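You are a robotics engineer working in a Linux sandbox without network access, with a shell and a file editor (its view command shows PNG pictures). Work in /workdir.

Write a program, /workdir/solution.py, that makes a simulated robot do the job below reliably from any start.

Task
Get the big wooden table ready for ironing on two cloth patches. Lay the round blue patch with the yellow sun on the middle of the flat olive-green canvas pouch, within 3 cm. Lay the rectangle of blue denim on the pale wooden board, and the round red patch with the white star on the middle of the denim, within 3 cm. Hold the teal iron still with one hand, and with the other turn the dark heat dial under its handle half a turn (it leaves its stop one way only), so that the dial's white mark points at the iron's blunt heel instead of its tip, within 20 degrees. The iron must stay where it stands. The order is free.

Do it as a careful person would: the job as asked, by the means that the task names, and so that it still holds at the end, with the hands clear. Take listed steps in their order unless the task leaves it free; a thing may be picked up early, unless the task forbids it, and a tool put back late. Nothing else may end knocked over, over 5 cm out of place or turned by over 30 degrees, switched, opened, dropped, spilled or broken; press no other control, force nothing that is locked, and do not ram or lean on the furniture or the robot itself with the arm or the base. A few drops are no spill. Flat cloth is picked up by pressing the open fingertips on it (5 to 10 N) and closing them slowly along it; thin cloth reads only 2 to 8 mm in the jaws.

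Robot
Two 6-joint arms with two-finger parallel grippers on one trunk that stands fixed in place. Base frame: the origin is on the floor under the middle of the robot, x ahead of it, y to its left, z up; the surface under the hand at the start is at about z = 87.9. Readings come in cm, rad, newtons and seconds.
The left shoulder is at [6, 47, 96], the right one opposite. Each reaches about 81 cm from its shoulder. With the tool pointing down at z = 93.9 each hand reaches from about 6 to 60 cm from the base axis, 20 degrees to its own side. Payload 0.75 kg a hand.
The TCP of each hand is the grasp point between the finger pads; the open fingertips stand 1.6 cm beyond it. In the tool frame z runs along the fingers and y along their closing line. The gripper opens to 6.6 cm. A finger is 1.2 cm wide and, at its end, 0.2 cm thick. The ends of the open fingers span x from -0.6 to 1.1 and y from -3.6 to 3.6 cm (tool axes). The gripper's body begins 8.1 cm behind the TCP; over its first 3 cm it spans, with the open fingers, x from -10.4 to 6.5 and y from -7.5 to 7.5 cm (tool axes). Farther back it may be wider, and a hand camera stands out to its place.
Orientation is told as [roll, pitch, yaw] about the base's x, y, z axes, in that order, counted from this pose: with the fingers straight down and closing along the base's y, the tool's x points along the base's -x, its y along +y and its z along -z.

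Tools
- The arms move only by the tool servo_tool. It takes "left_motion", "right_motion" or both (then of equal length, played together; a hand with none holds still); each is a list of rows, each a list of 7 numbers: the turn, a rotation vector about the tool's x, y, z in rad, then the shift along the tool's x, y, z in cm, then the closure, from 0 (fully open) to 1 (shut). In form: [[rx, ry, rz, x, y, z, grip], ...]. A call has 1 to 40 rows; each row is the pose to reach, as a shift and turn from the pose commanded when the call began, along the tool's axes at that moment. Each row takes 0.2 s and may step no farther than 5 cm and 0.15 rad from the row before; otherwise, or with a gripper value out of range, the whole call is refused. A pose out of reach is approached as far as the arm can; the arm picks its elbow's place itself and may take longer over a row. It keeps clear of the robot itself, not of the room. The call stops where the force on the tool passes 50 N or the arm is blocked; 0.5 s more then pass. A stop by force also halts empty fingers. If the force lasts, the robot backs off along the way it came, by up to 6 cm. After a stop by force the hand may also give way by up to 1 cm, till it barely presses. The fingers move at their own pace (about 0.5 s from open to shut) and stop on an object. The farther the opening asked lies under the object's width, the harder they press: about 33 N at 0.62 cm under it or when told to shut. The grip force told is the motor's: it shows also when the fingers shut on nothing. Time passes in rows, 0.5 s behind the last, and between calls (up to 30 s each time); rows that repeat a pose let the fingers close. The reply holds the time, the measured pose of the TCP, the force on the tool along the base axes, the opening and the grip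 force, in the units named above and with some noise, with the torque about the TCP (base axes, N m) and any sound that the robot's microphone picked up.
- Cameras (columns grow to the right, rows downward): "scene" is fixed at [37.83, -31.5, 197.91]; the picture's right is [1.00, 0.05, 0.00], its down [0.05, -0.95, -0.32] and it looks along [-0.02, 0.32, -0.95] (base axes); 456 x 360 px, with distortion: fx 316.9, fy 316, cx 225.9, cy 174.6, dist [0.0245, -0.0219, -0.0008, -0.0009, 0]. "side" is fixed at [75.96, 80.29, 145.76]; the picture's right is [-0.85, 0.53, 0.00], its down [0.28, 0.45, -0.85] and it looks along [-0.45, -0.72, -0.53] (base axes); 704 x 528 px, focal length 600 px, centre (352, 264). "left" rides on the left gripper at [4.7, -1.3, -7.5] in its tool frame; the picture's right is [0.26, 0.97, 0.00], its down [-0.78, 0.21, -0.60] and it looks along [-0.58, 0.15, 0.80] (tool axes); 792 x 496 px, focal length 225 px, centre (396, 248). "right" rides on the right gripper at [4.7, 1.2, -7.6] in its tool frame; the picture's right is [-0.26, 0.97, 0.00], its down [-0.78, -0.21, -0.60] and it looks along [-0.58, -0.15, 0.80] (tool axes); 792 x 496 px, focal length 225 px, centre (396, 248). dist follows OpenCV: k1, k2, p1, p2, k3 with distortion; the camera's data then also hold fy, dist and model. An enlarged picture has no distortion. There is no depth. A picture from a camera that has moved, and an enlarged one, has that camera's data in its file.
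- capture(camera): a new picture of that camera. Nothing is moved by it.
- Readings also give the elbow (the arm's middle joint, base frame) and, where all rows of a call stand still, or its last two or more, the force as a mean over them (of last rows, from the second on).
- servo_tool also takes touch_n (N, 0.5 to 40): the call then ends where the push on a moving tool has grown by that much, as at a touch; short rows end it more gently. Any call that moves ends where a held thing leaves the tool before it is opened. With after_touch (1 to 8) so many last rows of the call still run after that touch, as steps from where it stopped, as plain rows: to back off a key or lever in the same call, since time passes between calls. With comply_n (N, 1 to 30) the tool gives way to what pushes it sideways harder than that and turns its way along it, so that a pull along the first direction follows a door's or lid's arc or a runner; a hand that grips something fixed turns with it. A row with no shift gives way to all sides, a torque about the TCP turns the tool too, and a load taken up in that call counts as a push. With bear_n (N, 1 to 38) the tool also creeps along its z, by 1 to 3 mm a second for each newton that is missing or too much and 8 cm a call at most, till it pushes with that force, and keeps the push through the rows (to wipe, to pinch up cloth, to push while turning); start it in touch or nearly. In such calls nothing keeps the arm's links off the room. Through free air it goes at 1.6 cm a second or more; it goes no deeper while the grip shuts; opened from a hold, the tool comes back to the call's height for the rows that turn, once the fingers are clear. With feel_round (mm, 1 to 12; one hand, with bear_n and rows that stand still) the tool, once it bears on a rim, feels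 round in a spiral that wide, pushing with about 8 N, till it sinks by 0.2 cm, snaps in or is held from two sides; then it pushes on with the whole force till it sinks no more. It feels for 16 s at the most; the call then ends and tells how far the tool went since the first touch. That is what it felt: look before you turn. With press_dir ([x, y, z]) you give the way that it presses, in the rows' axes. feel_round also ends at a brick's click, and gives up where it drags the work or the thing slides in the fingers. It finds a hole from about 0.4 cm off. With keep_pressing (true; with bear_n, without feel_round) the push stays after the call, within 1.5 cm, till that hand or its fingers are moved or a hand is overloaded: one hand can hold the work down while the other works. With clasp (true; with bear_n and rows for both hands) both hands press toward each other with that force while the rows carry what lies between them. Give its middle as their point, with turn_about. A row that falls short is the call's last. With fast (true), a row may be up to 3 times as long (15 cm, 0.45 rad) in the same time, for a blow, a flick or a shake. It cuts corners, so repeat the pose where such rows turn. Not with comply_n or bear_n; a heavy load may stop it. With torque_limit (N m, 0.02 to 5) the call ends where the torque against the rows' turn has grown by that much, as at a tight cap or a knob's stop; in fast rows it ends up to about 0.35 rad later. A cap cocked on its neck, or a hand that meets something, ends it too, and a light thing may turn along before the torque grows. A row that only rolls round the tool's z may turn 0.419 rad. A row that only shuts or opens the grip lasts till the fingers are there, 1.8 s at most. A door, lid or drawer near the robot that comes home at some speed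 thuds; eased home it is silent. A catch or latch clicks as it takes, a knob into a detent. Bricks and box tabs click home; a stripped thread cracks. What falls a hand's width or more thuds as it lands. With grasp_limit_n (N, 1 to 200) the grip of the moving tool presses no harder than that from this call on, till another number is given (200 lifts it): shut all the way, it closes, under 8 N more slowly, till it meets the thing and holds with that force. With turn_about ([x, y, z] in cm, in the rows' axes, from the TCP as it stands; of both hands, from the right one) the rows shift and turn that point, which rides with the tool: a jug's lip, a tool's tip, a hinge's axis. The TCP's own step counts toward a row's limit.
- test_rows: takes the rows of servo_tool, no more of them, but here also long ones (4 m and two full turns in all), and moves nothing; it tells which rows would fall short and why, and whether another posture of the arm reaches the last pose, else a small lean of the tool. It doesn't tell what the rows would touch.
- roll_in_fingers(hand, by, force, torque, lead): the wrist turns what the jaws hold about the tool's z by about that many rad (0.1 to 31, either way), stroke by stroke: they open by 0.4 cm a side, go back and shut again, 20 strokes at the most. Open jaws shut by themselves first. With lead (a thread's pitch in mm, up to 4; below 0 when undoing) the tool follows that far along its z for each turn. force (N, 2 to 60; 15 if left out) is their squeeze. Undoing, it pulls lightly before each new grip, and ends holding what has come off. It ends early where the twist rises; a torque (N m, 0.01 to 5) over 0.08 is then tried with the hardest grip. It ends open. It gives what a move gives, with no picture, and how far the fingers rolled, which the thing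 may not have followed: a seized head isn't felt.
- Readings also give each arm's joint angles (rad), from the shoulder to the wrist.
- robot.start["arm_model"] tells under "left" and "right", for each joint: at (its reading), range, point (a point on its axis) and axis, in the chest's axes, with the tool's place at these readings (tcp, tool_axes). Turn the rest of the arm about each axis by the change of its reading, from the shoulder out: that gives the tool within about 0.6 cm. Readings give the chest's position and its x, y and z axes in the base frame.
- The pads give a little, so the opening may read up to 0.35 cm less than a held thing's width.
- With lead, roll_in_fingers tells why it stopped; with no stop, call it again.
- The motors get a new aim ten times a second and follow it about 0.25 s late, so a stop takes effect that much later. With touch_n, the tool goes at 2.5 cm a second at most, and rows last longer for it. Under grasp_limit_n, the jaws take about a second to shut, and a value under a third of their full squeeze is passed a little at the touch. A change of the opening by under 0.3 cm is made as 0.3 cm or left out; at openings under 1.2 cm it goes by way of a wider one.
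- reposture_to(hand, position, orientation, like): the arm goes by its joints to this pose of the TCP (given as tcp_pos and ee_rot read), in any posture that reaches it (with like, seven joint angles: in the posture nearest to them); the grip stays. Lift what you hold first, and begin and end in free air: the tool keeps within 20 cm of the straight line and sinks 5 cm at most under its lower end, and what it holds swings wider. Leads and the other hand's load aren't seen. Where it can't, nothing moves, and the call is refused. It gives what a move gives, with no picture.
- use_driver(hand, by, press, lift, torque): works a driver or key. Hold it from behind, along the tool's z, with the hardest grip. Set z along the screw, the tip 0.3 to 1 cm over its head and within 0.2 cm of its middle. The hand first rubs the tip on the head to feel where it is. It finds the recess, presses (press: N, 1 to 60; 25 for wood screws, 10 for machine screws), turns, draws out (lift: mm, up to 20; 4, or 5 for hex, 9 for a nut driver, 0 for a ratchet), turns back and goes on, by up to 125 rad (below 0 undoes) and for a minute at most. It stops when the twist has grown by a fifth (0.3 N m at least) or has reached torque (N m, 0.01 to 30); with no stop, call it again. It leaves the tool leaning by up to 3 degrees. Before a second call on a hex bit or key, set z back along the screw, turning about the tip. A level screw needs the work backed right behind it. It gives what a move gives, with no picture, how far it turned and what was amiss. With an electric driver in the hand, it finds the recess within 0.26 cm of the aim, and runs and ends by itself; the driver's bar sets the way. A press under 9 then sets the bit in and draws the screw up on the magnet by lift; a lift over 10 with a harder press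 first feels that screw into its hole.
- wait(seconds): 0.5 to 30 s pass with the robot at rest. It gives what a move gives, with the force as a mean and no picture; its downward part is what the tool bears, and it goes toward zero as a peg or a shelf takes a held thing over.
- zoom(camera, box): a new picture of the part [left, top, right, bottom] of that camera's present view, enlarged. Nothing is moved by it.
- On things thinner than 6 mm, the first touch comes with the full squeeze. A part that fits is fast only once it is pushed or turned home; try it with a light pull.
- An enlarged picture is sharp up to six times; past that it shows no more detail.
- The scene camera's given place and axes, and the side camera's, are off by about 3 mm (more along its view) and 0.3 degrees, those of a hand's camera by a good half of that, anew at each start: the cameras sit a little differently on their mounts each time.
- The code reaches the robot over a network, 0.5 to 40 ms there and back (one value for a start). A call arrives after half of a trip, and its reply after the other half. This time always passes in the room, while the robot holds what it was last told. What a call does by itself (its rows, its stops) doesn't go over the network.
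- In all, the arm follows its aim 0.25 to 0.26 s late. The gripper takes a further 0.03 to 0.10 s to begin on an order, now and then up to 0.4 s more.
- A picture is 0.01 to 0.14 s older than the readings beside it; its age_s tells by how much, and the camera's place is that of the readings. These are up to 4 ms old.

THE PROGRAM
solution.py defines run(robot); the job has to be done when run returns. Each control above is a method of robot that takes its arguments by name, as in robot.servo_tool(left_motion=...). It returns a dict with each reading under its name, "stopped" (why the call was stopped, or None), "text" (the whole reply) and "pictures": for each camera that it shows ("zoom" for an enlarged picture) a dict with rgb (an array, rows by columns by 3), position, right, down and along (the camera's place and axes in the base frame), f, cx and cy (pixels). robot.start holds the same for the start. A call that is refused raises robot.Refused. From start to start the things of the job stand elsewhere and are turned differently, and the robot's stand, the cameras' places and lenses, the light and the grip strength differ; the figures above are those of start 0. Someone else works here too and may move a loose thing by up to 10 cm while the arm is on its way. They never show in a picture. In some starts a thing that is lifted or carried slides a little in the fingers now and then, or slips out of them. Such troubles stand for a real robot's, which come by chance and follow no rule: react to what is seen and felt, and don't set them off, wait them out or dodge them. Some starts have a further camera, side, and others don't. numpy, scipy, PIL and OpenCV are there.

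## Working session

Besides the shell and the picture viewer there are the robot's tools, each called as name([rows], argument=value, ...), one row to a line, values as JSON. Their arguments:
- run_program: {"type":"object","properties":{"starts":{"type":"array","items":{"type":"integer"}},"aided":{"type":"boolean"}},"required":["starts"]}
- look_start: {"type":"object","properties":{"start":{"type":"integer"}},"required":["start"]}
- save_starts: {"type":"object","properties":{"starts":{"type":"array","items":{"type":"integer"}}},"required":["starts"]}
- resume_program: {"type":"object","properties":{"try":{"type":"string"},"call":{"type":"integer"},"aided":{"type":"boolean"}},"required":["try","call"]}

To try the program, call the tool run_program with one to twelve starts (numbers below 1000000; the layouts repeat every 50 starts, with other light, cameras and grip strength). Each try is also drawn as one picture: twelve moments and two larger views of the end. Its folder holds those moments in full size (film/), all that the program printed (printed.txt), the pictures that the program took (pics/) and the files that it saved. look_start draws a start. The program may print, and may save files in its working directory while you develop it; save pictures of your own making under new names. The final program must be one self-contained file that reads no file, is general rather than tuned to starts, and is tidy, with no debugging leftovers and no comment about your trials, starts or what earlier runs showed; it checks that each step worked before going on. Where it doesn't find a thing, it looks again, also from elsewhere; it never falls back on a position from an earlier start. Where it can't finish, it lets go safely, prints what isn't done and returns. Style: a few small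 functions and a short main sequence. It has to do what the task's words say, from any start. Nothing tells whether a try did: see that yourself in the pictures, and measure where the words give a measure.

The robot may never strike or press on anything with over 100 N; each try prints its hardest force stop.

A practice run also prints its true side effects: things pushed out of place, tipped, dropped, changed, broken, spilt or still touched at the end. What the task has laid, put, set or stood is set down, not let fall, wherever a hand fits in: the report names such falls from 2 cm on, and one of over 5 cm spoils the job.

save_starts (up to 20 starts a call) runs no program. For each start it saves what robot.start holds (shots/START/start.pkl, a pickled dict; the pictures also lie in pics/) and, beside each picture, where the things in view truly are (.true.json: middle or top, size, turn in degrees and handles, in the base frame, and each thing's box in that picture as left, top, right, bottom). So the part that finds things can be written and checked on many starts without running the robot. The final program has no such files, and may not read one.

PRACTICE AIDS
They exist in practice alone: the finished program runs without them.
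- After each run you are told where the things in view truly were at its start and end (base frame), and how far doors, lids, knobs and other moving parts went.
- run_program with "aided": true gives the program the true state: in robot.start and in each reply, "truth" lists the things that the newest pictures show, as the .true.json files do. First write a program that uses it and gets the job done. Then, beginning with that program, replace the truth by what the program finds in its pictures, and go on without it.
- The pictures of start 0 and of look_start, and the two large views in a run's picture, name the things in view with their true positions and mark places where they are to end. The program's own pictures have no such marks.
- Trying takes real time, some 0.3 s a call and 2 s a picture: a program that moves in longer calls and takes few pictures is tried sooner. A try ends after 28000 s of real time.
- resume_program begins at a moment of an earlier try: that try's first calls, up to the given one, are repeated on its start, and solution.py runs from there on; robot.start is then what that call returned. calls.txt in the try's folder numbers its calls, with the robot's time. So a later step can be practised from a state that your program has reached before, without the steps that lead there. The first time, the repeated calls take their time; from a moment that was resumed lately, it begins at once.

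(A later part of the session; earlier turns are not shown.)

```bash
cd /workdir && cat src/c_arm.py src/d_work.py
```

```text
# ---------------------------------------------------------------- the arms

UPPER_ARM, UPPER_ARM_LEAN, FOREARM, HAND = 30.587, 0.196, 30.0, 19.97
# The joints' ranges, less the postures with a straight elbow or wrist.
LOWEST = np.array([-3.0, -1.8, 0.5, -3.0, 0.15, -3.0])
HIGHEST = np.array([3.0, 1.2, 2.95, 3.0, 2.15, 3.0])
# How far the six joints' readings and the shoulder's x, y and z in the survey are apt to be off.
DOUBTS = np.array([0.02, 0.02, 0.02, 0.04, 0.04, 0.04, 0.6, 0.6, 0.6])
OPEN, THINNEST = 6.6, 0.08  # what the jaws read when open, and at the least when they hold something
TIPS = np.array([0, 0, 1.6])
CAMERA = np.array([4.7, 0, -7.5])
# Balls (x, y, z, radius) that fill half a finger, counted from its pad, and the rest of the hand.
FINGER_BALLS = np.array([(0.4, 0.1, 1.4, 0.2), (0.6, 0.5, 0, 0.5), (1.1, 1.3, -1.7, 0.55), (1.3, 0.9, -2.4, 0.55),
                         (1.6, 2.1, -3.3, 0.55), (2.1, 2.2, -4.8, 0.55), (1.2, 1.8, -6.3, 1.1)])
HAND_BALLS = np.array([*((0, y, -8.7, 2.2) for y in (-6, -3, 0, 3, 6)), (5.3, -1, -8.3, 1.6), (5.3, 1, -8.3, 1.6),
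                       (-9.2, -1.2, -12.3, 3.2), (-9.2, 1.2, -12.3, 3.2),
                       *((0, 0, z, 3.8) for z in (-12, -16, -20))])


def pointing(heading, dip=np.pi / 2, roll=0.0):
    """Tool axes with the fingers along `heading`, `dip` below level; unrolled, the camera is underneath."""
    return about_z(heading) @ about_y(np.pi / 2 + dip) @ about_z(roll)


def gaps(balls, others):
    """How far each ball is from the nearest of the others."""
    apart = norm(balls[..., :, None, :3] - others[..., None, :, :3], axis=-1)
    return (apart - others[..., None, :, 3]).min(-1) - balls[..., 3]


class Arm:
    """One arm. Its joint angles and poses are the readings, put right by what the hand's camera has seen."""

    def __init__(self, robot, side):
        self.robot, self.side, self.reading = robot, side, robot.start
        self.sign = 1 if side == "left" else -1
        self.shoulder = np.array([6.0, 47.0 * self.sign, 96.0])
        self.offsets, self.last_seen = np.zeros(6), np.eye(4)
        self.leads = np.zeros(6)  # from -1 to 1: where each joint's command stands within its slack
        self.opening = OPEN
        self.carries = False  # whether what it has last gripped is to be lifted
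        self.loads = ()  # the room which that takes, as corners in the tool's axes

    def read(self, name):
        return np.array(self.reading[f"{self.side}_{name}"])

    @property
    def joints(self):
        signs = (-self.sign, 1, 1, -self.sign, 1, -self.sign)
        return self.read("joint angles")[[0, 1, 3, 4, 5, 6]] * signs + self.offsets

    @property
    def read_pose(self):
        return frame(Rotation.from_euler("xyz", self.read("ee_rot")).as_matrix() @ pointing(0), self.read("tcp_pos"))

    @property
    def pose(self):
        return self.forward(self.joints)

    @property
    def holds(self):
        return self.opening == 0 and self.read("finger_gap") > THINNEST and self.read("gripper_force") > 2

    def calibrate(self, seen):
        """Change the joints' offsets and the shoulder's place as little as explains where the hand is seen."""
        def change(pose):
            return np.r_[(pose - self.pose)[:3, 3], turn_of(pose @ inv(self.pose))]

        for _ in range(2):
            gains = np.array([change(self.forward(self.joints + step)) / 1e-4 for step in 1e-4 * np.eye(6)])
            gains = np.c_[gains.T, np.eye(6, 3)] * DOUBTS
            update = DOUBTS * (gains.T @ np.linalg.solve(gains @ gains.T + 1e-6 * np.eye(6), change(seen)))
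            self.offsets, self.shoulder = self.offsets + update[:6], self.shoulder + update[6:]
        self.last_seen = seen

    def elbow(self, joints):
        return self.shoulder + UPPER_ARM * about_z(joints[0]) @ about_y(joints[1] + UPPER_ARM_LEAN) @ UP

    def forward(self, joints):
        waist, lift, bend, roll, pitch, spin = joints
        forearm = about_z(waist) @ about_y(lift + bend)
        hand = forearm @ about_z(roll) @ about_y(pitch) @ about_z(spin)
        return frame(hand, self.elbow(joints) + (FOREARM * forearm + HAND * hand) @ UP)

    def inverse(self, pose):
        """The joint angles for a pose; beyond the arm's reach they have a straight elbow."""
        wrist = placed(pose, -HAND * UP) - self.shoulder
        fold = np.arccos(min((wrist @ wrist - UPPER_ARM ** 2 - FOREARM ** 2) / (2 * UPPER_ARM * FOREARM), 1))
        lift = np.arccos(wrist[2] / norm(wrist)) - np.arctan2(np.sin(fold), UPPER_ARM / FOREARM + np.cos(fold))
        rest = (about_z(heading_of(wrist)) @ about_y(lift + fold)).T @ pose[:3, :3]
        return np.array([heading_of(wrist), lift - UPPER_ARM_LEAN, fold + UPPER_ARM_LEAN, heading_of(rest[:, 2]),
                         np.arccos(np.clip(rest[2, 2], -1, 1)), np.arctan2(rest[2, 1], -rest[2, 0])])

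    def leeway(self, pose):
        """The least that any joint has left to go at a pose; below 0 it is out of reach."""
        joints = self.inverse(pose)
        return min(*(joints - LOWEST), *(HIGHEST - joints))

    def balls(self, joints, opening=OPEN):
        """Balls that fill the hand and the forearm; the first eight are the fingers' ends."""
        pose = self.forward(joints)
        fingers = (FINGER_BALLS[:, None] + (0, opening / 2, 0, 0)) * [(x, y, 1, 1) for x in (1, -1) for y in (1, -1)]
        hand = np.r_[fingers.reshape(-1, 4), HAND_BALLS]
        forearm = np.linspace(placed(pose, -HAND * UP), self.elbow(joints), 7)
        return np.r_[np.c_[placed(pose, hand[:, :3]), hand[:, 3]], np.c_[forearm, np.full(7, 3.3)]]

    def blinkers(self):
        """What stands before the hand's camera, as corners of convex bodies: the fingers and what they hold."""
        balls = self.balls(self.joints, self.read("finger_gap"))[:20, None]
        corners = balls[..., :3] + balls[..., 3:] * np.r_[np.eye(3), -np.eye(3)]
        held = [placed(self.pose, load) for load in self.loads if self.holds]
        return [np.vstack(corners[::2]), np.vstack(corners[1::2]), *held]

    def take_up_slack(self, path, pressing):
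        """A joint that turns back stands still till its command has crossed the slack: add that to the path."""
        reach = norm((placed(self.pose, -HAND * UP) - self.shoulder)[:2])
        slack = np.array([2, 2 + 0.36 * reach, 8, 4, 4, 2]) / 1000
        first = self.leads
        for last, joints in zip([self.joints, *path], path):
            self.leads = np.clip(self.leads + (joints - last) / 0.002, -1, 1)
            if pressing:
                self.leads[1] = 1
            yield joints + slack * (self.leads - first)

    def play(self, path, openings=None, **options):
        """Go through a list of joint angles; a call that ends early or elsewhere is a setback."""
        openings = np.broadcast_to(self.opening if openings is None else openings, len(path))
        marks = [(self.forward(self.joints - self.offsets), self.opening)]
        for joints, opening in zip(self.take_up_slack(path, "bear_n" in options), openings):
            last, pose = marks[-1][0], self.forward(joints - self.offsets)
            count = int(way(last, pose) / 2.6) + 1
            marks += [(between(last, pose, (k + 1) / count), opening) for k in range(count)]
        for first in range(0, len(marks) - 1, 40):
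            (start, _), *part = marks[first:first + 41]
            steps = [(inv(start) @ pose, opening) for pose, opening in part]
            rows = np.array([[*turn_of(step), *step[:3, 3], 1 - opening / OPEN] for step, opening in steps])
            self.reading = self.robot.servo_tool(**{f"{self.side}_motion": rows.tolist()}, **options)
            end, self.opening = part[-1]
            if self.reading["stopped"] or way(self.forward(self.joints - self.offsets), end) > 5.5:
                raise Setback(f"the {self.side} arm was stopped: {self.reading['stopped'] or 'it fell short'}")

    def follow(self, poses, openings=None, **options):
        self.play([self.inverse(pose) for pose in poses], openings, **options)

    def glide(self, pose, stride=1.5, point=(0, 0, 0), **options):
        """Take a point of the hand straight to where it is at a pose, by about `stride` a row."""
        shares = eased(int(way(self.pose, pose) / stride) + 2)
        self.follow([between(self.pose, pose, share, point) for share in shares], **options)

    def settle(self, pose):
        """Glide to a pose, and again while the soft joints rest a little off it."""
        for _ in range(3):
            self.glide(pose, stride=1.0)
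            if not 0.2 < norm((pose - self.pose)[:3, 3]) < 2:
                break
        if way(self.pose, pose) > 1.3:
            raise Setback(f"the {self.side} hand did not get where it was sent")

    def lift_off(self, height):
        """Rise by the shoulder alone, so that fingertips that were pressing do not skid."""
        angle = height / norm((self.pose[:3, 3] - self.shoulder)[:2])
        self.play([self.joints - share * angle * np.eye(6)[1] for share in eased(5)])

    def sink_to(self, height):
        """Go down to a height by small steps. At a touch, take back the last one, which eases it without a rise."""
        friction = 9.0
        for _ in range(12):
            before = self.pose[2, 3]
            if before < height + 0.05:
                break
            self.follow([shifted(self.pose, max(height - before, -0.2) * UP)] * 8)
            push = self.read("contact_force")[2]
            if push > friction + 3:
                self.leads = -self.leads
                self.follow([shifted(self.pose, 0.3 * UP)] * 3)
                break
            if self.pose[2, 3] < before - 0.1:
                friction = push

    def bearing(self, force):
        """The options with which a call presses down."""
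        return {"bear_n": force, "press_dir": (-self.pose[2, :3]).tolist()}

    def touch_down(self, force):
        self.follow([self.pose] * 10, **self.bearing(force))

    def set_jaws(self, opening, rows=1, **options):
        self.follow([self.pose] * rows, np.linspace(self.opening, opening, rows + 1)[1:], **options)

    def grip(self, what, force, least, most, *loads):
        """Shut the jaws and check that they have met something of the right width."""
        self.carries, self.loads = what in BASES, loads
        self.set_jaws(0, grasp_limit_n=force)
        self.check_grip(what, least, most)

    def release(self):
        """Open fully. Jaws that hold ignore a small change of the opening, so ease the squeeze first."""
        for force in (1, 200, 1):
            if self.opening == 0 or self.read("gripper_force") > 2:
                self.set_jaws(0, grasp_limit_n=force)
                self.set_jaws(OPEN)

    def check_grip(self, what, least, most):
        if not least <= self.read("finger_gap") <= most:
            raise Setback(f"the {what} is not in the jaws, which read {self.read('finger_gap'):.1f} cm")


# ---------------------------------------------------------------- the workplace

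NOMINAL_HEIGHT = 88.0  # the table's height in the survey; each hand's camera finds its own height above it


class Workplace:
    """Both arms and what is known of the things on the table."""

    def __init__(self, robot):
        self.robot = robot
        self.arms = [Arm(robot, "left"), Arm(robot, "right")]
        self.things = {"table": find_table(self.capture("scene"), NOMINAL_HEIGHT)}
        self.missing = list(SHAPES)
        self.dial_turn, self.mark_seen = 0.0, False

    def __getitem__(self, name):
        if name in self.missing:
            raise Setback(f"the {name} is nowhere to be seen")
        return self.things[name]

    def __delitem__(self, name):
        del self.things[name]
        self.missing.append(name)

    def capture(self, camera):
        return View(self.robot.capture(camera=camera)["pictures"][camera])

    def zoom(self, camera, box):
        return View(self.robot.zoom(camera=camera, box=box)["pictures"]["zoom"])

    def survey(self):
        """Take the hands out of the way and find everything anew, if need be with the hands' cameras."""
        for arm in self.arms:
            self.park(arm)
        self.search_scene()
        for arm in self.arms:
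            if self.missing:
                self.travel(arm, frame(pointing(0, 1.7), arm.shoulder + (25, -24 * arm.sign, 16)))
                self.search(self.look(arm), lambda box: self.hand_view(arm, box))
                self.park(arm)

    def search_scene(self):
        self.missing = list(SHAPES)
        self.search(self.capture("scene"), lambda box: self.zoom("scene", box))

    def search(self, view, enlarge):
        """Look for the missing things, twice over, since one may only show when it is known what lies on it."""
        for _ in range(2):
            self.missing = [name for name in self.missing if not self.find(name, view, enlarge)]

    def find(self, name, view, enlarge):
        """Note the likeliest place in a view at which an enlarged picture shows the thing, if any."""
        covers = [thing.corners for thing in self.things.values() if name in BASES.get(thing.name, ())]
        for guess in filter(None, (self.things.get(name), *candidates(view.without(covers), name, NOMINAL_HEIGHT))):
            box = view.box_round(placed(guess.pose, slab(*np.ptp(SHAPES[name][0][1], axis=0)[:2] + 8, 0, 8)))
            close_up = box and enlarge(box).without(covers)
            if close_up and is_plain_to_see(close_up, thing := self.fit_at_rest(close_up, guess)):
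                self.things[name] = thing
                return True
        return False

    def fit_at_rest(self, view, guess):
        """Fit a thing as it would lie there. At the very rim of another one it may lean on that or not."""
        def fitted(margin):
            thing = fit_close_up(view, self.rested(guess, view, margin))
            return fit_close_up(view, self.rested(thing, view, margin))

        if guess.name not in BASES:
            return fit_close_up(view, guess)
        return max(map(fitted, (-0.7, 0.3)), key=lambda thing: thing.match + thing.tilt[2, 2])

    def rested(self, thing, view, margin):
        """A copy of a flat thing, tilted and moved along the line of sight to lie as low as it can."""
        at, sight = thing.at, view.pose[:3, 3] - thing.at
        spots = np.vstack(np.linspace(0, Thing(thing.name, (0, 0, 0), thing.yaw).rim, 15))
        bases = [self.things[name] for name in ("pouch", "board", *BASES[thing.name]) if name in self.things]
        for _ in range(4):
            ground = np.full(len(spots), NOMINAL_HEIGHT)
            for base in bases:
                ground = np.maximum(ground, base.top[2] * (base.beyond_rim(at + spots) < margin))
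            rise_x, rise_y, height = linprog(UP, -spots - UP, -ground, bounds=(None, None)).x
            at = at + sight * (height - at[2]) / sight[2]
        return Thing(thing.name, at, thing.yaw, Rotation.from_rotvec((rise_y, -rise_x, 0)).as_matrix())

    def hand_view(self, arm, box=None):
        view = self.capture(arm.side) if box is None else self.zoom(arm.side, box)
        view.pose = arm.pose @ inv(arm.read_pose) @ view.pose
        return view.without(arm.blinkers())

    def look(self, arm, *targets):
        """Put the hand's pose and the targets' places right by the hand's camera; other things are landmarks."""
        view = self.hand_view(arm)
        mount = inv(view.pose) @ arm.pose
        things = [*targets, *(thing for thing in self.things.values() if thing not in targets)]
        plays = [1 if thing in targets else 0.3 for thing in things]
        for pose, doubt in ((arm.pose, min(0.3 + way(arm.last_seen, arm.pose) / 50, 1)), (arm.read_pose, 1)):
            view.pose = pose @ inv(mount)
            view.pose, found = fit_hand_view(view, things, plays, (0.8 * doubt, 0.035 * doubt))
            if all(thing.match > (0.52 if thing.name == "iron" else 0.4) and thing.seen > 0.08
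                   for thing in found[:len(targets)]):
                break
        else:
            raise Moved(f"the {things[0].name} is not where it was")
        for target, thing in zip(targets, found):
            target.at, target.yaw = thing.at, thing.yaw
        arm.calibrate(view.pose @ mount)
        return view

    def clearance(self, balls):
        """How far each ball is from the table and the things on it."""
        return np.min([thing.distance(balls[..., :3]) for thing in self.things.values()], axis=0) - balls[..., 3]

    def ease(self, arm, *poses, opening=OPEN):
        """A score for how freely an arm can take these poses; below 0 it cannot."""
        leeway = min(arm.leeway(pose) for pose in poses)
        if leeway < 0:
            return -np.inf
        room = min(self.clearance(arm.balls(arm.inverse(pose), opening)[8:]).min() for pose in poses)
        return min(room, 3) + 10 * min(leeway, 0.3) if room > 0.3 else -np.inf

    def travel(self, arm, pose, room=3.0):
        """Go to a pose by the joints, with the shoulder raised just enough to keep clear of everything."""
        start, end = arm.joints, arm.inverse(pose)
        other = next(other.balls(other.joints) for other in self.arms if other is not arm)

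        def route(lift):
            shares = eased(int(max(abs(end - start).sum() / 0.09, 45 * lift)) + 3)[:, None]
            across = np.clip((shares - lift / 3) / (1 - 2 * lift / 3), 0, 1)
            raised = np.minimum(3 * np.minimum(shares, 1 - shares), lift)
            return start + across * (end - start) - raised * np.eye(6)[1]

        def freedom(path):
            balls = np.array([arm.balls(joints) for joints in path])
            free = np.minimum(self.clearance(balls), gaps(balls, other)).min(1)
            return min(free.min(), room, 0.9 * free[0], 0.9 * free[-1])

        lift = max(np.arange(0, 0.8, 0.06), key=lambda lift: freedom(route(lift)) - lift)
        arm.play(route(lift))

    def approach(self, arm, thing, pose, offsets):
        """Come up to a pose that goes with a thing, by way of offsets from it, and look at each but the last."""
        relative = inv(thing.pose) @ pose
        self.travel(arm, shifted(pose, offsets[0]))
        for offset in offsets[1:]:
            self.look(arm, thing)
            arm.settle(shifted(thing.pose @ relative, offset))

    def deliver(self, arm, put):
        """Put down what a hand has just lifted. Where its place has been moved, come back and find that again."""
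        start = arm.pose
        for _ in range(3):
            try:
                return put()
            except Moved:
                arm.glide(shifted(arm.pose, UP))
                arm.glide(start)
                self.search_scene()
        raise Setback("the place for what the hand holds is not to be found")

    def withdraw(self, arm):
        """Set down and let go what a hand holds, draw it back along its fingers and open it."""
        if arm.holds:
            if arm.carries:
                arm.touch_down(2)
            arm.release()
        if self.clearance(arm.balls(arm.joints)).min() < 4:
            arm.glide(shifted(arm.pose, -7 * arm.pose[:3, 2]), stride=0.8)
        arm.release()

    def park(self, arm):
        pose = frame(pointing(0.8 * arm.sign, 1.47), arm.shoulder + (16, 17 * arm.sign, 20))
        if norm((pose - arm.pose)[:3, 3]) > 4:
            self.travel(arm, pose)

    def arm_for(self, *things):
        return min(self.arms, key=lambda arm: max(norm(thing.at - arm.shoulder) for thing in things))


def best(options, score, what):
    scores = [score(option) for option in options]
    if max(scores, default=-np.inf) == -np.inf:
        raise Setback(f"there is no room or reach to {what}")
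    return options[np.argmax(scores)]
```

```bash
cd /workdir && cat src/e_patch.py src/f_denim.py src/f_nudge.py
```

```text
# ---------------------------------------------------------------- taking the blue patch by its rim

HEADINGS = np.radians(np.arange(-180, 180, 15))
LEANS = (0, 0.15, -0.15, 0.3, -0.3, -0.45)
PATCH_GRIP = (4.5, 6.58)


def from_the_top(spot, aside=0.0, headings=HEADINGS):
    """Upright and leaning poses with the fingertips `aside` of a spot, which lies away from the camera."""
    return [frame(pointing(heading, np.pi / 2 - lean), spot + aside * toward(heading), TIPS)
            for heading in headings for lean in LEANS]


def upright_ease(work, arm, pose, *shifts):
    """A score for how freely and how upright a hand comes down to a pose, and to these shifts from it."""
    poses = [shifted(pose, by + height * UP) for by in (0, *shifts) for height in (0, 7)]
    return work.ease(arm, *poses) - 12 * abs(pose[2, 0]) - 0.3 * abs(arm.inverse(pose)[5])


def take_by_rim(work, arm, patch):
    """The patch is stiff and wider than the jaws: wedge its rim between the fingertips and pinch it there."""
    def score(pose):
        tracks = placed(pose, [(x, y, TIPS[2]) for x in (-0.6, 1, 2.6) for y in (-3.6, 3.6)])
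        room = min((thing.beyond_rim(tracks) * np.sign(thing.beyond_rim(patch.at))).min()
                   for thing in work.things.values() if thing is not patch)
        pushed_off = max(work["table"].beyond_rim(patch.at + 7 * pose[:3, 0]), 0)
        return upright_ease(work, arm, pose) + 3 * min(room, 2) - pushed_off

    pose = best(from_the_top(patch.at, 3), score, f"take the {patch.name}")
    arm.set_jaws(OPEN)
    work.approach(arm, patch, pose, (7 * UP, 1.8 * UP, 0.5 * UP))
    arm.touch_down(2)
    inward = np.cross(arm.pose[:3, 1], -UP)
    arm.glide(shifted(arm.pose, 2.4 * inward), stride=0.4, **arm.bearing(2))
    arm.grip(patch.name, 12, *PATCH_GRIP)
    del work[patch.name]
    arm.glide(shifted(arm.pose, 3.5 * UP))
    arm.check_grip(patch.name, *PATCH_GRIP)


def put_by_rim(work, arm, name):
    """Set the held patch down on the middle of its base and draw the fingers off its rim."""
    def score(pose):
        ease = work.ease(arm, pose, shifted(pose, 6 * UP - 2 * pose[:3, 0]))
        return ease - 10 * abs(pose[2, 0]) + 4 * pose[2, 0] - 0.3 * abs(arm.inverse(pose) - arm.joints)[5]

    arm.check_grip(name, *PATCH_GRIP)
    base = work[BASES[name][-1]]
    aside = 0.6 + np.sqrt(PATCH_RADIUS ** 2 - (arm.read("finger_gap") / 2) ** 2)
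    work.approach(arm, base, best(from_the_top(base.top, aside), score, f"lay the {name}"), (2.3 * UP, 0.5 * UP))
    arm.check_grip(name, *PATCH_GRIP)
    arm.touch_down(2)
    arm.release()
    outward = np.cross(arm.pose[:3, 1], UP)
    arm.glide(shifted(arm.pose, 1.5 * outward + 2 * UP), stride=0.6)
    arm.glide(shifted(arm.pose, 3 * UP))


def lay_by_rim(work, name):
    arm = work.arm_for(work[name], work[BASES[name][-1]])
    take_by_rim(work, arm, work[name])
    work.deliver(arm, lambda: put_by_rim(work, arm, name))


# ---------------------------------------------------------------- taking a flat thing over the table's edge

INSET = 1.5  # how far inside the table's edge a thing's middle stays while its end overhangs
FACE_GRIP = (THINNEST, 0.8)
SCOOP_DIP = 0.6
LOWER_TIP = np.array([0, OPEN / 2, TIPS[2]])


def scoop(heading, tip, dip=SCOOP_DIP, twist=0.0):
    """The pose with one open finger above the other and the lower one's tip at `tip`."""
    return frame(pointing(heading, dip, twist - np.pi / 2), tip, LOWER_TIP)


def scoop_way(thing, table, heading):
    """How far the lower finger gets under the overhang, and the poses that lead down and in there."""
    rim, _ = thing.extents(heading)
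    back = max(rim - 2.1, (0.7 - table.beyond_rim(thing.at)) / np.cos(heading - table.yaw))
    stations = ((rim + 5, 3.5), (rim + 3, -3.2), (back, -3.2))
    return rim - back, [scoop(heading, thing.at - off * toward(heading) + height * UP) for off, height in stations]


def best_scoop(work, arm, thing):
    """The score and the heading of the best way to get under a thing at the table's edge."""
    def score(heading):
        bite, poses = scoop_way(thing, work["table"], heading)
        rim, corner = thing.extents(heading)
        return work.ease(arm, *poses, shifted(poses[-1], 8 * UP)) + 3 * bite + rim - corner if bite > 0.7 else -np.inf

    return max((score(heading), heading) for heading in work["table"].yaw + np.linspace(-0.8, 0.8, 17))


def behind_rim(thing, goal):
    """Two places for the fingertips from which they push a flat thing straight toward a goal."""
    back = heading_of(thing.at - goal)
    rim = [thing.extents(heading)[0] * toward(heading) for heading in (back - 0.5, back + 0.5)]
    return thing.at + 1.5 * toward(back) + rim


def set_fingertips(work, arm, thing, goal, by_rim):
    """Bring the fingertips down behind a flat thing's rim, or else on its middle."""
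    def score(pose):
        camera_beyond_edge = max(work["table"].beyond_rim(placed(pose, CAMERA) + goal - thing.at), -2.5)
        finger_room = min(work.clearance(arm.balls(arm.inverse(shifted(pose, UP)), opening)[:12]).min(), 0.6)
        return upright_ease(work, arm, pose, goal - thing.at) - camera_beyond_edge + 8 * finger_room

    if by_rim:
        left, right = behind_rim(thing, goal)
        headings = heading_of(left - right) + np.radians([-90, 90])
        opening, poses = min(norm(left - right), OPEN), from_the_top((left + right) / 2, headings=headings)
    else:
        opening, poses = 1.5, from_the_top(thing.top + 0.5 * toward(work["table"].yaw))
    arm.set_jaws(opening)
    work.approach(arm, thing, best(poses, score, f"slide the {thing.name}"), (7 * UP, 2.5 * UP, 0.5 * UP))


def slide(work, arm, thing, goal, by_rim):
    """Draw a flat thing toward a goal, bit by bit, for as long as it follows the fingertips; tell whether it has."""
    force = 1 if thing.at[2] > NOMINAL_HEIGHT + 1 else 2 if by_rim else 4  # more would drag along what it lies on
    forward = toward(heading_of(goal - thing.at))
    set_fingertips(work, arm, thing, goal, by_rim)
    arm.touch_down(force)
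    work.look(arm, thing)
    first_place, first_pose, follows = thing.at, arm.pose, True
    for longest in (2.5, 2.5, *[6] * 10):
        before, rest = arm.pose, goal - thing.at
        if rest @ forward < 0.3 or not follows:
            break
        arm.glide(shifted(before, rest * min(0.9, longest / norm(rest))), stride=0.8, **arm.bearing(force))
        thing.at = thing.at + (arm.pose - before)[:3, 3] * (1, 1, 0)
        work.look(arm, thing)
        follows = norm((thing.at - first_place)[:2] - (arm.pose - first_pose)[:2, 3]) < (3 if by_rim else 1.1)
    if by_rim or not follows:
        arm.glide(shifted(arm.pose, -forward), stride=0.8, **arm.bearing(force))
    arm.lift_off(6)
    work.look(arm, thing)
    return follows


def next_stop(work, arm, thing, by_rim):
    """Where a thing goes first on its way, round the others, to a place on the table's edge where it can be taken."""
    def room(points, enough):
        return min(enough, *(other.beyond_rim(points).min() for other in others))

    def score(option):
        ease, *stops = option
        track = np.vstack([np.linspace(start, end, 9)[1:] for start, end in zip((thing.at, *stops), stops)])
        length = norm(np.diff((thing.at, *stops), axis=0), axis=1).sum()
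        free, behind = room(track[:, None] + rim, 0.5), room(behind_rim(thing, stops[0]), 1.6)
        return ease + 5 * free + 5 * by_rim * behind - 0.15 * length - len(stops) if free > least_room else -np.inf

    table = work["table"]
    others = [other for other in work.things.values() if other not in (thing, table)]
    rim, least_room = thing.rim - thing.at, room(thing.rim, 0) - 0.5
    nearest, side = thing.at + (INSET + table.beyond_rim(thing.at)) * toward(table.yaw), toward(table.yaw + np.pi / 2)
    options = []
    for goal in nearest + np.outer(range(-22, 24, 2), side):
        ease, _ = best_scoop(work, arm, Thing(thing.name, goal, thing.yaw))
        options += [(ease, goal)] + [(ease, thing.at + aside * side, goal) for aside in range(-22, 24, 4)]
    return best(options, score, f"slide the {thing.name} to the edge")[1]


def slide_over_edge(work, arm, thing):
    """Slide a thing by its top, or by its rim where the fingers slip on that; tell the heading that gets under it."""
    by_rim = False
    for _ in range(6):
        ease, heading = best_scoop(work, arm, thing)
        if ease > -np.inf and work["table"].beyond_rim(thing.at) > -INSET - 0.6:
            return heading
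        place = thing.at
        if not slide(work, arm, thing, next_stop(work, arm, thing, by_rim), by_rim) and norm(thing.at - place) < 2:
            by_rim = not by_rim
    raise Setback(f"the {thing.name} does not slide to the table's edge")


def hanging_height(length):
    """How high the open jaws' lower tip is when, shut, they hold so long a flat thing with its far end down."""
    return length * np.sin(SCOOP_DIP) - OPEN / 2 * np.cos(SCOOP_DIP) + 0.3


def take_by_faces(work, arm, thing, heading):
    """Raise the overhanging end on the lower finger and shut the jaws on its faces; tell how the thing is held."""
    bite, poses = scoop_way(thing, work["table"], heading)
    place = thing.at
    arm.set_jaws(OPEN)
    work.travel(arm, poses[0])
    for pose in poses[1:]:
        work.look(arm, thing)
        if norm(thing.at - place) > 1.5:
            raise Moved(f"the {thing.name} has been moved at the table's edge")
        arm.settle(shifted(pose, thing.at - place))
    rim, corner = thing.extents(heading)
    ahead = rim - bite / np.cos(SCOOP_DIP)
    under = shifted(poses[2], thing.at - place)
    if (under - arm.pose)[:3, 3] @ toward(heading) > 0.35:  # the lower finger has met the table
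        under = shifted(arm.pose, -0.6 * toward(heading))
        arm.settle(under)
    arm.settle(shifted(under, (3.2 + hanging_height(ahead + corner)) * UP))
    arm.set_jaws(1.3, rows=8)
    face = ring(corner + 0.4, 0, y=TIPS[2] + ahead)[:, [0, 2, 1]]
    arm.grip(thing.name, 200, *FACE_GRIP, np.r_[face, face + face[:, 2:] * (0, 0.2, 0)])
    del work[thing.name]
    arm.glide(shifted(arm.pose, 3.5 * UP))
    return ahead, rim, hanging_height(ahead + corner)


def put_by_faces(work, arm, name, ahead, rim, height):
    """Rest the far end on the base, let the near end down on the lower finger, and twist that out from under it."""
    def stations(heading, dip):
        tips = ((ahead + 0.6, height + 1.5), (ahead + 0.6, max(height, 1)), (rim - 1.1, 1), (rim, 1.1, dip, 1.35))
        return [scoop(heading, base.top - back * toward(heading) + up * UP, *steep) for back, up, *steep in tips]

    def score(poses):
        carry = [between(arm.pose, poses[0], share) for share in eased(6)]
        ease = work.ease(arm, *carry, *poses, shifted(poses[-1], 5 * UP))
        return ease - 0.03 * way(arm.pose, poses[0]) - 20 * poses[-1][2, 2]

    base = work[BASES[name][-1]]
    options = [stations(heading, dip) for heading in HEADINGS for dip in (0.9, 1.05, 1.2)]
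    above, resting, low, steep = (inv(base.pose) @ pose for pose in best(options, score, f"lay the {name}"))
    arm.glide(base.pose @ above)
    work.look(arm, base)
    arm.settle(base.pose @ resting)
    arm.check_grip(name, *FACE_GRIP)
    arm.set_jaws(OPEN, rows=12)
    arm.settle(base.pose @ low)
    arm.glide(base.pose @ steep, stride=0.6, point=LOWER_TIP)
    arm.glide(shifted(arm.pose, -5 * arm.pose[:3, 2]), stride=0.6)


def lay_by_faces(work, name):
    """Slide a thing part way over the table's edge, take it there and lay it on its base."""
    thing = work[name]
    arm = work.arm_for(thing, work[BASES[name][-1]])
    heading = slide_over_edge(work, arm, thing)
    hold = take_by_faces(work, arm, thing, heading)
    work.deliver(arm, lambda: put_by_faces(work, arm, name, *hold))


# ---------------------------------------------------------------- putting right what lies off the middle

def nudge(work, thing, by):
    """Hold the fingertips just clear of the base behind a thing's rim, and open them to push it along."""
    def behind(askew, side, lean):
        heading = heading_of(by) + askew
        contact = max(raised, key=lambda point: np.cos(heading_of(thing.at - point) - heading))
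        spot = np.r_[contact[:2], level + 0.1 + 0.6 * abs(lean)] + (push - OPEN / 2 - 0.2) * toward(heading)
        return frame(pointing(heading + side * np.pi / 2, np.pi / 2 - lean), spot, TIPS)

    def score(option):
        return upright_ease(work, arm, behind(*option)) - 15 * option[0] ** 2

    arm = work.arm_for(thing)
    push, level = min(norm(by[:2]), 2.4), max(thing.at[2], NOMINAL_HEIGHT + BASE_HEIGHT)
    raised = thing.rim[thing.rim[:, 2] > min(level, thing.rim[:, 2].max()) - 0.3]
    options = list(itertools.product(np.linspace(-0.75, 0.75, 7), (1, -1), LEANS))
    pose = behind(*best(options, score, f"nudge the {thing.name}"))
    arm.set_jaws(OPEN - 2 * push - 1.4)
    work.approach(arm, thing, pose, (7 * UP, 2 * UP, 0.7 * UP))
    arm.sink_to(pose[2, 3])
    arm.set_jaws(OPEN, rows=10)
    arm.lift_off(6)
```

```bash
cd /workdir && cat src/g_dial.py src/h_main.py; cat dev/mk
```

```text
# ---------------------------------------------------------------- the dial

DIAL_JAWS = 5.3
DIAL_GRIP, HANDLE_GRIP = (3.3, 4.5), (1.8, 4.6)
FINGER_CORNER = np.array([-0.6, 0, TIPS[2]])


def at_dial(iron, heading, dip, height=0.0):
    """The pose that reaches under the handle to the dial's foot; the heading counts from the iron's heel."""
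    spot = (DIAL_X, 0, DIAL_FOOT + height) - 0.25 * toward(heading)
    return iron.pose @ frame(pointing(heading, dip, np.pi), spot, FINGER_CORNER)


def way_to_dial(pose):
    back = -toward(heading_of(pose[:3, 2]))
    return [10 * back + 9 * UP, 7 * back + 3 * UP, 3.5 * back + 1.2 * UP, 0.5 * UP]


def way_to_handle(pose):
    return [-10 * pose[:3, 2] + 4 * UP, -7 * pose[:3, 2] + UP, -4.5 * pose[:3, 2], 0 * UP]


def sweeps(work, arm):
    """The dips and ranges of headings in which a hand can swing round the dial, with score and room taken."""
    for dip, side in itertools.product((0.34, 0.4, 0.47, 0.56), (90, -90)):
        headings = np.radians(side + np.arange(-25, 26, 2.5))
        poses = [at_dial(work["iron"], heading, dip) for heading in headings]
        eases = [work.ease(arm, *(shifted(pose, by) for by in way_to_dial(pose)), opening=5) for pose in poses]
        for first, last in itertools.combinations(range(len(poses)), 2):
            if 6 <= last - first <= 13 and (ease := min(eases[first:last + 1])) > 0:
                balls = [arm.balls(arm.inverse(poses[k]), DIAL_JAWS) for k in (first, (first + last) // 2, last)]
                yield ease + 0.5 * (last - first), (dip, headings[first], headings[last]), np.vstack(balls)


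def holds(work, arm):
    """The poses in which a hand can grip the handle, with score and room taken."""
    knots = placed(work["iron"].pose, HANDLE[:, [2, 0, 1]] * (1, 0, 1))
    spots = ((0, 0.75), (1, 0.3), (2, 0.55), (2, 0.9), (3, 0.5), (4, 0.1))
    for (k, share), heading, dip, side in itertools.product(spots, HEADINGS, np.arange(0.1, 1.6, 0.15), (1, -1)):
        along = knots[k + 1] - knots[k]
        z = pointing(heading, dip)[:, 2]
        y = side * np.cross(z, along) / norm(along)
        if norm(y) > 0.6:
            pose = frame(np.c_[np.cross(y, z) / norm(y), y / norm(y), z], knots[k] + share * along, (0, 0, 0.4))
            if (ease := work.ease(arm, *(shifted(pose, by) for by in way_to_handle(pose)))) > 0:
                yield ease + pose[2, 0] + 2 * norm(y), pose, arm.balls(arm.inverse(pose), HANDLE_GRIP[1])


def plan_dial(work):
    """Which arm holds the iron, and where, and how the other one swings round the dial."""
    plans = []
    for turner, holder in (work.arms, work.arms[::-1]):
        for (swing, sweep, swept), (grasp, hold, balls) in itertools.product(sweeps(work, turner), holds(work, holder)):
            apart = gaps(balls, swept).min()
            if apart > 1:
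                plans.append((1.5 * swing + grasp + 2 * min(apart, 3), holder, hold, turner, sweep))
    return best(plans, lambda plan: plan[0], "hold the iron and turn its dial")[1:]


def read_dial(work, arm):
    """Find the iron in the hand's camera and note the dial's turn, if its mark shows."""
    iron = work["iron"]
    box = work.look(arm, iron).box_round(placed(iron.pose, ring(3.5, DIAL_TOP, DIAL_X)))
    turn = mark_turn(work.hand_view(arm, box), iron, work.dial_turn)
    if turn is not None:
        work.dial_turn, work.mark_seen = turn, True


def swing(arm, iron, turn):
    """Take the hand round the dial's axis."""
    def turned(share):
        axis = placed(iron.pose, (DIAL_X, 0, 0))
        return frame(about_z(share * turn), axis, axis) @ arm.pose

    arm.follow([turned(share) for share in eased(int(abs(arm.inverse(turned(1)) - arm.joints).max() / 0.06) + 3)])


def stroke(work, arm, start, turn, dip):
    """Pinch the dial at one heading, turn it clockwise and let it go."""
    arm.settle(at_dial(work["iron"], start, dip, 0.3))
    arm.touch_down(2)
    arm.grip("dial", 20, *DIAL_GRIP)
    work.dial_turn, work.mark_seen = work.dial_turn + turn, False
    swing(arm, work["iron"], -turn)
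    arm.set_jaws(DIAL_JAWS)
    arm.settle(at_dial(work["iron"], start - turn, dip, 0.5))


def turn_dial(work):
    iron = work["iron"]
    holder, hold, turner, (dip, low, high) = plan_dial(work)
    work.approach(holder, iron, hold, way_to_handle(hold))
    holder.grip("iron's handle", 20, *HANDLE_GRIP)
    heading = middle = (low + high) / 2
    way_in = way_to_dial(at_dial(iron, middle, dip))
    turner.set_jaws(DIAL_JAWS)
    work.approach(turner, iron, at_dial(iron, middle, dip), way_in)
    for _ in range(24):
        read_dial(work, turner)
        rest = np.pi - work.dial_turn
        if abs(rest) < np.radians(7):
            break
        turn = np.clip(rest, low - high, high - low)
        swing(turner, iron, middle + turn / 2 - heading)
        read_dial(work, turner)
        stroke(work, turner, middle + turn / 2, turn, dip)
        heading = middle - turn / 2
    swing(turner, iron, middle - heading)
    turner.glide(shifted(turner.pose, way_in[1]), stride=0.8)
    read_dial(work, turner)
    work.withdraw(holder)


# ---------------------------------------------------------------- the job

STEPS = ["dial", "blue patch", "denim", "red patch"]
MOST_TRIES = 10


def off_centre(work, name):
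    """How far a thing lies from the middle of what it belongs on."""
    base = BASES[name][-1]
    return np.inf if {name, base} & set(work.missing) else norm((work[name].at - work[base].at)[:2])


def is_done(work, step):
    if step == "dial":
        return work.mark_seen and abs(work.dial_turn - np.pi) < np.radians(12)
    return off_centre(work, step) < 2.4


def lay(work, name):
    """Bring a thing to the middle of its base, in the way that suits it and where it lies."""
    thing, *bases = (work[part] for part in (name, *BASES[name]))
    if bases[0].beyond_rim(bases[-1].at) > -2:
        raise Setback(f"the {bases[-1].name} is not on the {bases[0].name}")
    if thing.tilt[2, 2] < np.cos(0.11):
        nudge(work, thing, 3 * toward(heading_of(thing.tilt[:, 2])))  # off what it leans on
    elif bases[-1].beyond_rim(thing.at) < 2 and thing.at[2] > NOMINAL_HEIGHT + 1:
        nudge(work, thing, bases[-1].at - thing.at)
    elif name == "blue patch":
        lay_by_rim(work, name)
    else:
        lay_by_faces(work, name)


def let_go(work):
    """Free both hands, the empty or else the lower one first."""
    for arm in sorted(work.arms, key=lambda arm: (arm.holds, arm.pose[2, 3])):
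        work.withdraw(arm)


def run(robot):
    work = Workplace(robot)
    tries = dict.fromkeys(STEPS, 0)
    for _ in range(MOST_TRIES * (len(STEPS) + 1)):
        try:
            let_go(work)
            work.survey()
            steps = [step for step in STEPS if tries[step] < MOST_TRIES and not is_done(work, step)]
            if not steps:
                break
            tries[steps[0]] += 1
            if steps[0] == "dial":
                turn_dial(work)
            else:
                lay(work, steps[0])
        except (Setback, robot.Refused) as setback:
            print(f"Setback: {setback}.")
    undone = [step for step in STEPS if not is_done(work, step)]
    print(f"Not done: {', '.join(undone)}." if undone else "The table is ready for ironing.")
#!/bin/bash
cd /workdir; if [ -z "$1" ]; then cat src/*.py > solution.py; else cat src/*.py dev/aid.py dev/dbg.py dev/$1.py > solution.py; fi; python3 -m py_compile solution.py && wc -l solution.py
```

```bash
cd /workdir && ls runs | tail -14; dev/sm 051 | cut -c1-220 | head -120
```

```text
050_start6
050_start7
051_start12
051_start13
051_start14
051_start15
051_start17
051_start18
051_start19
051_start20
051_start21
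051_start22
051_start23
051_start25
== 051_start12
4 13.1 19.5 13.0 0 ? 
138 13.1 19.5 13.0 180  
167 0.4 19.5 13.0 180  PUT blu [0.3 0.3] [] 1.56
211 0.4 0.5 14.6 180  PUT den [-0.   0.4] [3.9 6.5 3.7] 1.21
258 0.4 0.5 0.2 180  PUT red [0.  0.2] [1.9 3.6 0.7] 1.19
== 051_start13
5 18.9 21.7 22.3 0 ? 
123 18.9 21.7 22.3 180  
135 SETBACK the blue is not where it was
138 24.3 21.7 22.3 180  
165 0.3 21.7 22.3 180  PUT blu [0.2 0.2] [] 1.57
230 0.3 0.6 16.5 180  PUT den [-0.1 -0.5] [4.  6.6 3.8] 1.2
280 0.3 0.6 0.6 180  PUT red [0.6 0.2] [2.  3.6 0.7] 1.21
== 051_start14
4 14.8 20.0 15.7 0 ? 
120 14.8 20.0 15.7 176  
148 1.0 20.0 15.7 176  PUT blu [0.7 0.6] [] 1.56
195 1.0 0.3 16.6 176  PUT den [-0.3  0.1] [4.4 6.9 4. ] 1.21
240 1.0 0.3 0.4 176  PUT red [0.3 0.1] [1.7 3.6 0.6] 1.21
== 051_start15
5 17.2 17.2 16.6 0 ? 
146 17.2 17.2 16.5 180  
179 0.3 17.2 16.5 180  PUT blu [ 0.2 -0.3] [] 1.56
231 0.3 0.5 27.7 180  PUT den [-0.  -0.4] [4.4 6.9 4. ] 1.21
283 0.3 0.5 0.4 180  PUT red [ 0.4 -0.1] [1.5 3.6 0.5] 1.21
== 051_start17
4 15.9 16.1 12.7 0 ? 
44 SETBACK the iron is not where it was
54 16.0 16.1 12.7 35 ? 
162 16.0 16.1 12.7 180  
173 SETBACK the blue is not where it was
176 12.0 16.1 12.7 180  
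209 0.4 16.1 12.7 180  PUT blu [0.5 0.1] [] 1.57
255 0.4 0.6 20.3 180  PUT den [0.6 0.1] [3.  5.5 2.4] 1.2
302 0.4 0.6 0.6 180  PUT red [ 0.6 -0.2] [1.7 3.6 0.6] 1.2
== 051_start18
4 19.2 21.6 20.8 0 ? 
125 19.2 21.7 20.7 176  
151 0.5 21.7 20.7 176  PUT blu [0.3 0.3] [] 1.56
195 0.5 1.0 15.9 176  PUT den [-0.7 -0.6] [4.4 6.9 4. ] 1.2
244 0.5 0.9 0.4 176  PUT red [ 0.1 -0.5] [1.3 3.6 0.3] 1.21
== 051_start19
4 15.2 15.2 14.5 0 ? 
212 15.2 15.2 14.5 182  
237 SETBACK the left arm was stopped: stopped in row 10 (left hand): the held thing left the tool; the commanded pose is now the measured one
241 0.9 15.2 14.5 182  
291 0.9 0.1 19.2 182  PUT den [0.  0.1] [1.7 4.3 1. ] 1.2
337 0.9 0.1 0.5 182  PUT red [ 0.4 -0.1] [1.3 3.6 0.3] 1.21
== 051_start20
4 14.4 16.9 12.9 0 ? 
129 14.5 16.9 12.9 184  
158 0.5 16.9 12.9 184  PUT blu [0.4 0.2] [] 1.57
207 0.5 0.5 13.9 184  PUT den [-0.  -0.5] [4.4 6.9 4. ] 1.21
260 0.5 0.5 0.8 184  PUT red [ 0.8 -0.2] [1.6 3.6 0.5] 1.2
== 051_start21
4 14.7 20.2 16.9 0 ? 
127 14.7 20.2 16.9 176  
153 0.3 20.2 16.9 176  PUT blu [-0.2 -0.1] [] 1.57
202 0.3 0.4 17.7 176  PUT den [-0.2  0.3] [4.3 6.9 3.9] 1.2
249 0.3 0.4 0.5 176  PUT red [ 0.5 -0.1] [1.8 3.6 0.6] 1.21
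== 051_start22
4 17.2 16.3 12.1 0 ? 
125 17.2 16.3 12.1 184  
144 SETBACK the left arm was stopped: stopped in row 9 (left hand): the held thing left the tool; the commanded pose is now the measured one
148 13.5 16.3 12.1 184  
176 1.0 16.3 12.1 184  PUT blu [1. 0.] [] 1.57
226 1.0 0.3 19.6 184  PUT den [ 0.3 -0. ] [4.2 6.8 3.9] 1.2
279 1.0 0.3 0.4 184  PUT red [0.4 0.1] [1.9 3.6 0.7] 1.21
== 051_start23
4 15.1 16.5 21.0 0 ? 
108 15.2 16.5 20.9 180  
139 0.3 16.5 20.9 180  PUT blu [0.2 0.1] [] 1.57
204 0.3 0.4 20.4 180  PUT den [0.3 0.3] [1.7 4.3 0.9] 1.2
267 0.3 0.5 0.6 180  PUT red [0.6 0.2] [1.9 3.6 0.7] 1.2
== 051_start25
4 13.4 19.5 23.2 0 ? 
153 13.4 19.5 23.2 182  
171 SETBACK the blue is not in the jaws, which read 0.0 cm
176 10.8 19.5 23.2 182  
204 0.4 19.5 23.2 182  PUT blu [0.1 0.3] [] 1.56
254 0.4 1.0 22.9 182  PUT den [-0.1 -1. ] [4.2 6.7 3.9] 1.2
307 0.4 1.1 0.8 182  PUT red [ 0.9 -0.1] [1.7 3.6 0.6] 1.2
```

```bash
cd /workdir && cat dev/dbg.py dev/aid.py dev/m6.py dev/lg | head -220
```

```text
# ======== debugging wrapper (development only)
import functools, sys, os
LOG=open('log.txt','w'); TR={}; NP=[0]; CALL=[0]
def log(*a): print(*a,file=LOG,flush=True)
def tstr(k):
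    t=TR.get(TRUE.get(k,k))
    return '-' if not t else f"{t['centre']} yaw {t.get('yaw')} tilt {t.get('tilt')} {t.get('now','')}"
class Spy:
    def __init__(s,r): s.r=r; s.start=r.start; s.Refused=r.Refused; s.n=0
    def __getattr__(s,name):
        def call(**kw):
            s.n+=1; CALL[0]=s.n; o=getattr(s.r,name)(**kw); TR.update({t['name']:t for t in o.get('truth') or []})
            if name=='servo_tool':
                f=sys._getframe(1); st=[]
                while f and f.f_code.co_name not in('run','main'): st.append(f.f_code.co_name); f=f.f_back
                for h in('left','right'):
                    if h+'_motion' in kw: log(s.n,o['time_s'],h[0],'<'.join([x for x in st if x not in('play','follow','g','<lambda>')][:3]),len(kw[h+'_motion']),np.round(kw[h+'_motion'][-1][3:],1),o[h+'_tcp_pos'],'F',o[h+'_contact_force'],'gap',o[h+'_finger_gap'],o[h+'_gripper_force'],o['stopped'] or '',*[f'{k}={v}' for k,v in o.items() if not k.startswith(('left','right','chest','time','text','stopped','truth','pictures'))])
                for h in('left','right'):
                    if h+'_motion' in kw and set(st)&PEEK: peek(s,np.array(o[h+'_tcp_pos']),name=f'peek{s.n:03d}')
            return o
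        return call
_fit=Workplace.fit_at_rest
def fit_at_rest(w,view,thing):
    r=_fit(w,view,thing); things=[r]
    if 1:
        NP[0]+=1; t=things[0]; log('  fit',NP[0],f'| {t.name} m{t.match:.2f} s{t.seen:.2f} at {t.at} {np.degrees(t.yaw):.0f} true {tstr(t.name)}')
        if t.match<.8: cv2.imwrite(f'fit{NP[0]:03d}.jpg',draw(view,things))
    return r
Workplace.fit_at_rest=fit_at_rest
_fhv=fit_hand_view
def fit_hand_view(view,things,plays,cp):
    p,T=_fhv(view,things,plays,cp); NP[0]+=1; t=T[0]
    log('  look',NP[0],(p-view.pose)[:3,3].round(1),np.degrees(turn_of(p@inv(view.pose))).round(1),f'{t.name} m{t.match:.2f} s{t.seen:.2f} at {t.at[:2].round(1)} {np.degrees(t.yaw):.0f} d{norm(t.at-things[0].at):.1f} true {tstr(t.name)}',*[f'|{u.name[:3]} {u.match:.1f} {u.seen:.1f}' for u in T[1:] if u.seen>.1])
    v=copy.copy(view); v.pose=p; cv2.imwrite(f'fit{NP[0]:03d}.jpg',draw(v,T))
    import pickle; pickle.dump((CALL[0],view.pose,[(u.name,u.at,u.yaw) for u in things],plays,p,TR),open(f'look{NP[0]:03d}.pkl','wb'))
    return p,T
PEEK=set(); WATCH=[]
def peek(robot,at,r=9,cam='side',name='peek'):
    if cam not in robot.start['pictures']: cam='scene'
    box=View(robot.start['pictures'][cam]).box_round(at+slab(1.4*r,1.4*r,-r/3,r/2))
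    if box:
        cv2.imwrite(name+'.jpg',robot.zoom(camera=cam,box=box)['pictures']['zoom']['rgb'][...,::-1])
        log('     true',*[tstr(k) for k in WATCH])
_play=Arm.play
def play(self,path,openings=None,**o):
    _play(self,path,openings,**o)
    if len(path)>1 and abs(path[0]-path[-1]).max()>1e-6: log('        err',(self.pose-self.forward(path[-1]))[:3,3].round(1),((self.joints-path[-1])*1000).astype(int))
Arm.play=play
np.set_printoptions(precision=2,suppress=True,linewidth=200)
TRUE={'blue patch':'iron-on patch','red patch':'sew-on patch','denim':'stiffened denim cuff','board':'sanded sign board','pouch':'stiff canvas pouch','iron':'iron'}
def true_things(truth):
    T={t['name']:t for t in truth}
    return {k:Thing(k,[*T[v]['centre'][:2],T[v]['foot_top_z'][0]],np.radians(T[v]['yaw']+(90 if k=='denim' else 0))) for k,v in TRUE.items() if v in T}
def draw(view,things,z=1):
    im=cv2.resize(np.clip(np.exp(view.channels[...,:3])-25,0,255).astype(np.uint8)[...,::-1],None,fx=z,fy=z)
    h=cv2.resize(view.hidden,im.shape[1::-1])>.5; im[h]=im[h]*.6+(0,40,0)
    for t in things:
        for u in view.project(t.outline(view)[0]):
            if abs(u).max()<5000: cv2.circle(im,tuple(int(round((v+.5)*z-.5)) for v in u),1,(255,0,255),-1)
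        P,N,O,W=edges(view,copy.copy(t),max(4,view.focal[0]/view.depth(t.at)*.55*(view.focal[0]>400)))
        for u in (view.project(P)+N*O[:,None])[W>0]: cv2.circle(im,tuple(int(round((v+.5)*z-.5)) for v in u),1,(255,255,0),-1)
    return im
def load(f):
    import json
    p=json.load(open(f[:-4]+'.json')); p['rgb']=cv2.imread(f)[...,::-1]; return p
_mt=mark_turn
def mark_turn(view,iron,expected):
    t=_mt(view,iron,expected); NP[0]+=1; log('   MARK',NP[0],None if t is None else round(np.degrees(t)),'exp',round(np.degrees(expected)),'true',TR.get('iron heat dial',{}).get('now'))
    cv2.imwrite(f'mark{NP[0]:03d}.jpg',draw(view,[iron])); return t
_init=Setback.__init__
def _si(s,*a): log('SETBACK',*a); _init(s,*a)
Setback.__init__=_si
_survey=Workplace.survey; PUT=[]
def _wrap(f):
    def g(work,arm,name,*a):
        f(work,arm,name,*a); PUT.append((name,heading_of(arm.pose[:3,2] if a else -arm.pose[:3,0]),np.round(a,1),round(np.arcsin(-arm.pose[2,2]),2)))
    return g
put_by_faces=_wrap(put_by_faces); put_by_rim=_wrap(put_by_rim)
def survey(w):
    _survey(w); s=''
    while PUT and TR:
        n,h,a,d=PUT.pop(); s=f'PUT {n[:3]} '+str((about_z(-h)@(np.array(TR[TRUE[n]]['centre'])-TR[TRUE[BASES[n][-1]]]['centre']))[:2].round(1))+f' {a} {d}'
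    log('SURVEY',*[f'{off_centre(w,n):.1f}' for n in BASES],round(np.degrees(w.dial_turn)),'' if w.mark_seen else '?',*w.missing,s)
Workplace.survey=survey
_run=run
def run(robot):
    _run(Spy(robot))
#!/bin/bash
# lg RUN [from to]: log without scene fits and parking
grep -v -e "fit [0-9]* |" -e "park" /workdir/runs/$1/log.txt | sed -e 's/<[a-z_]*<[a-z_]* / /' -e 's/  */ /g' -e 's/, /,/g' -e 's/ tilt 0//' | sed -e ":a;N;\$!ba;s/\\n err/ err/g" -e "s/ F \\[[^]]*\\]//g" | cut -c1-${W:-170} | sed -n "${2:-1},${3:-999}p"
```

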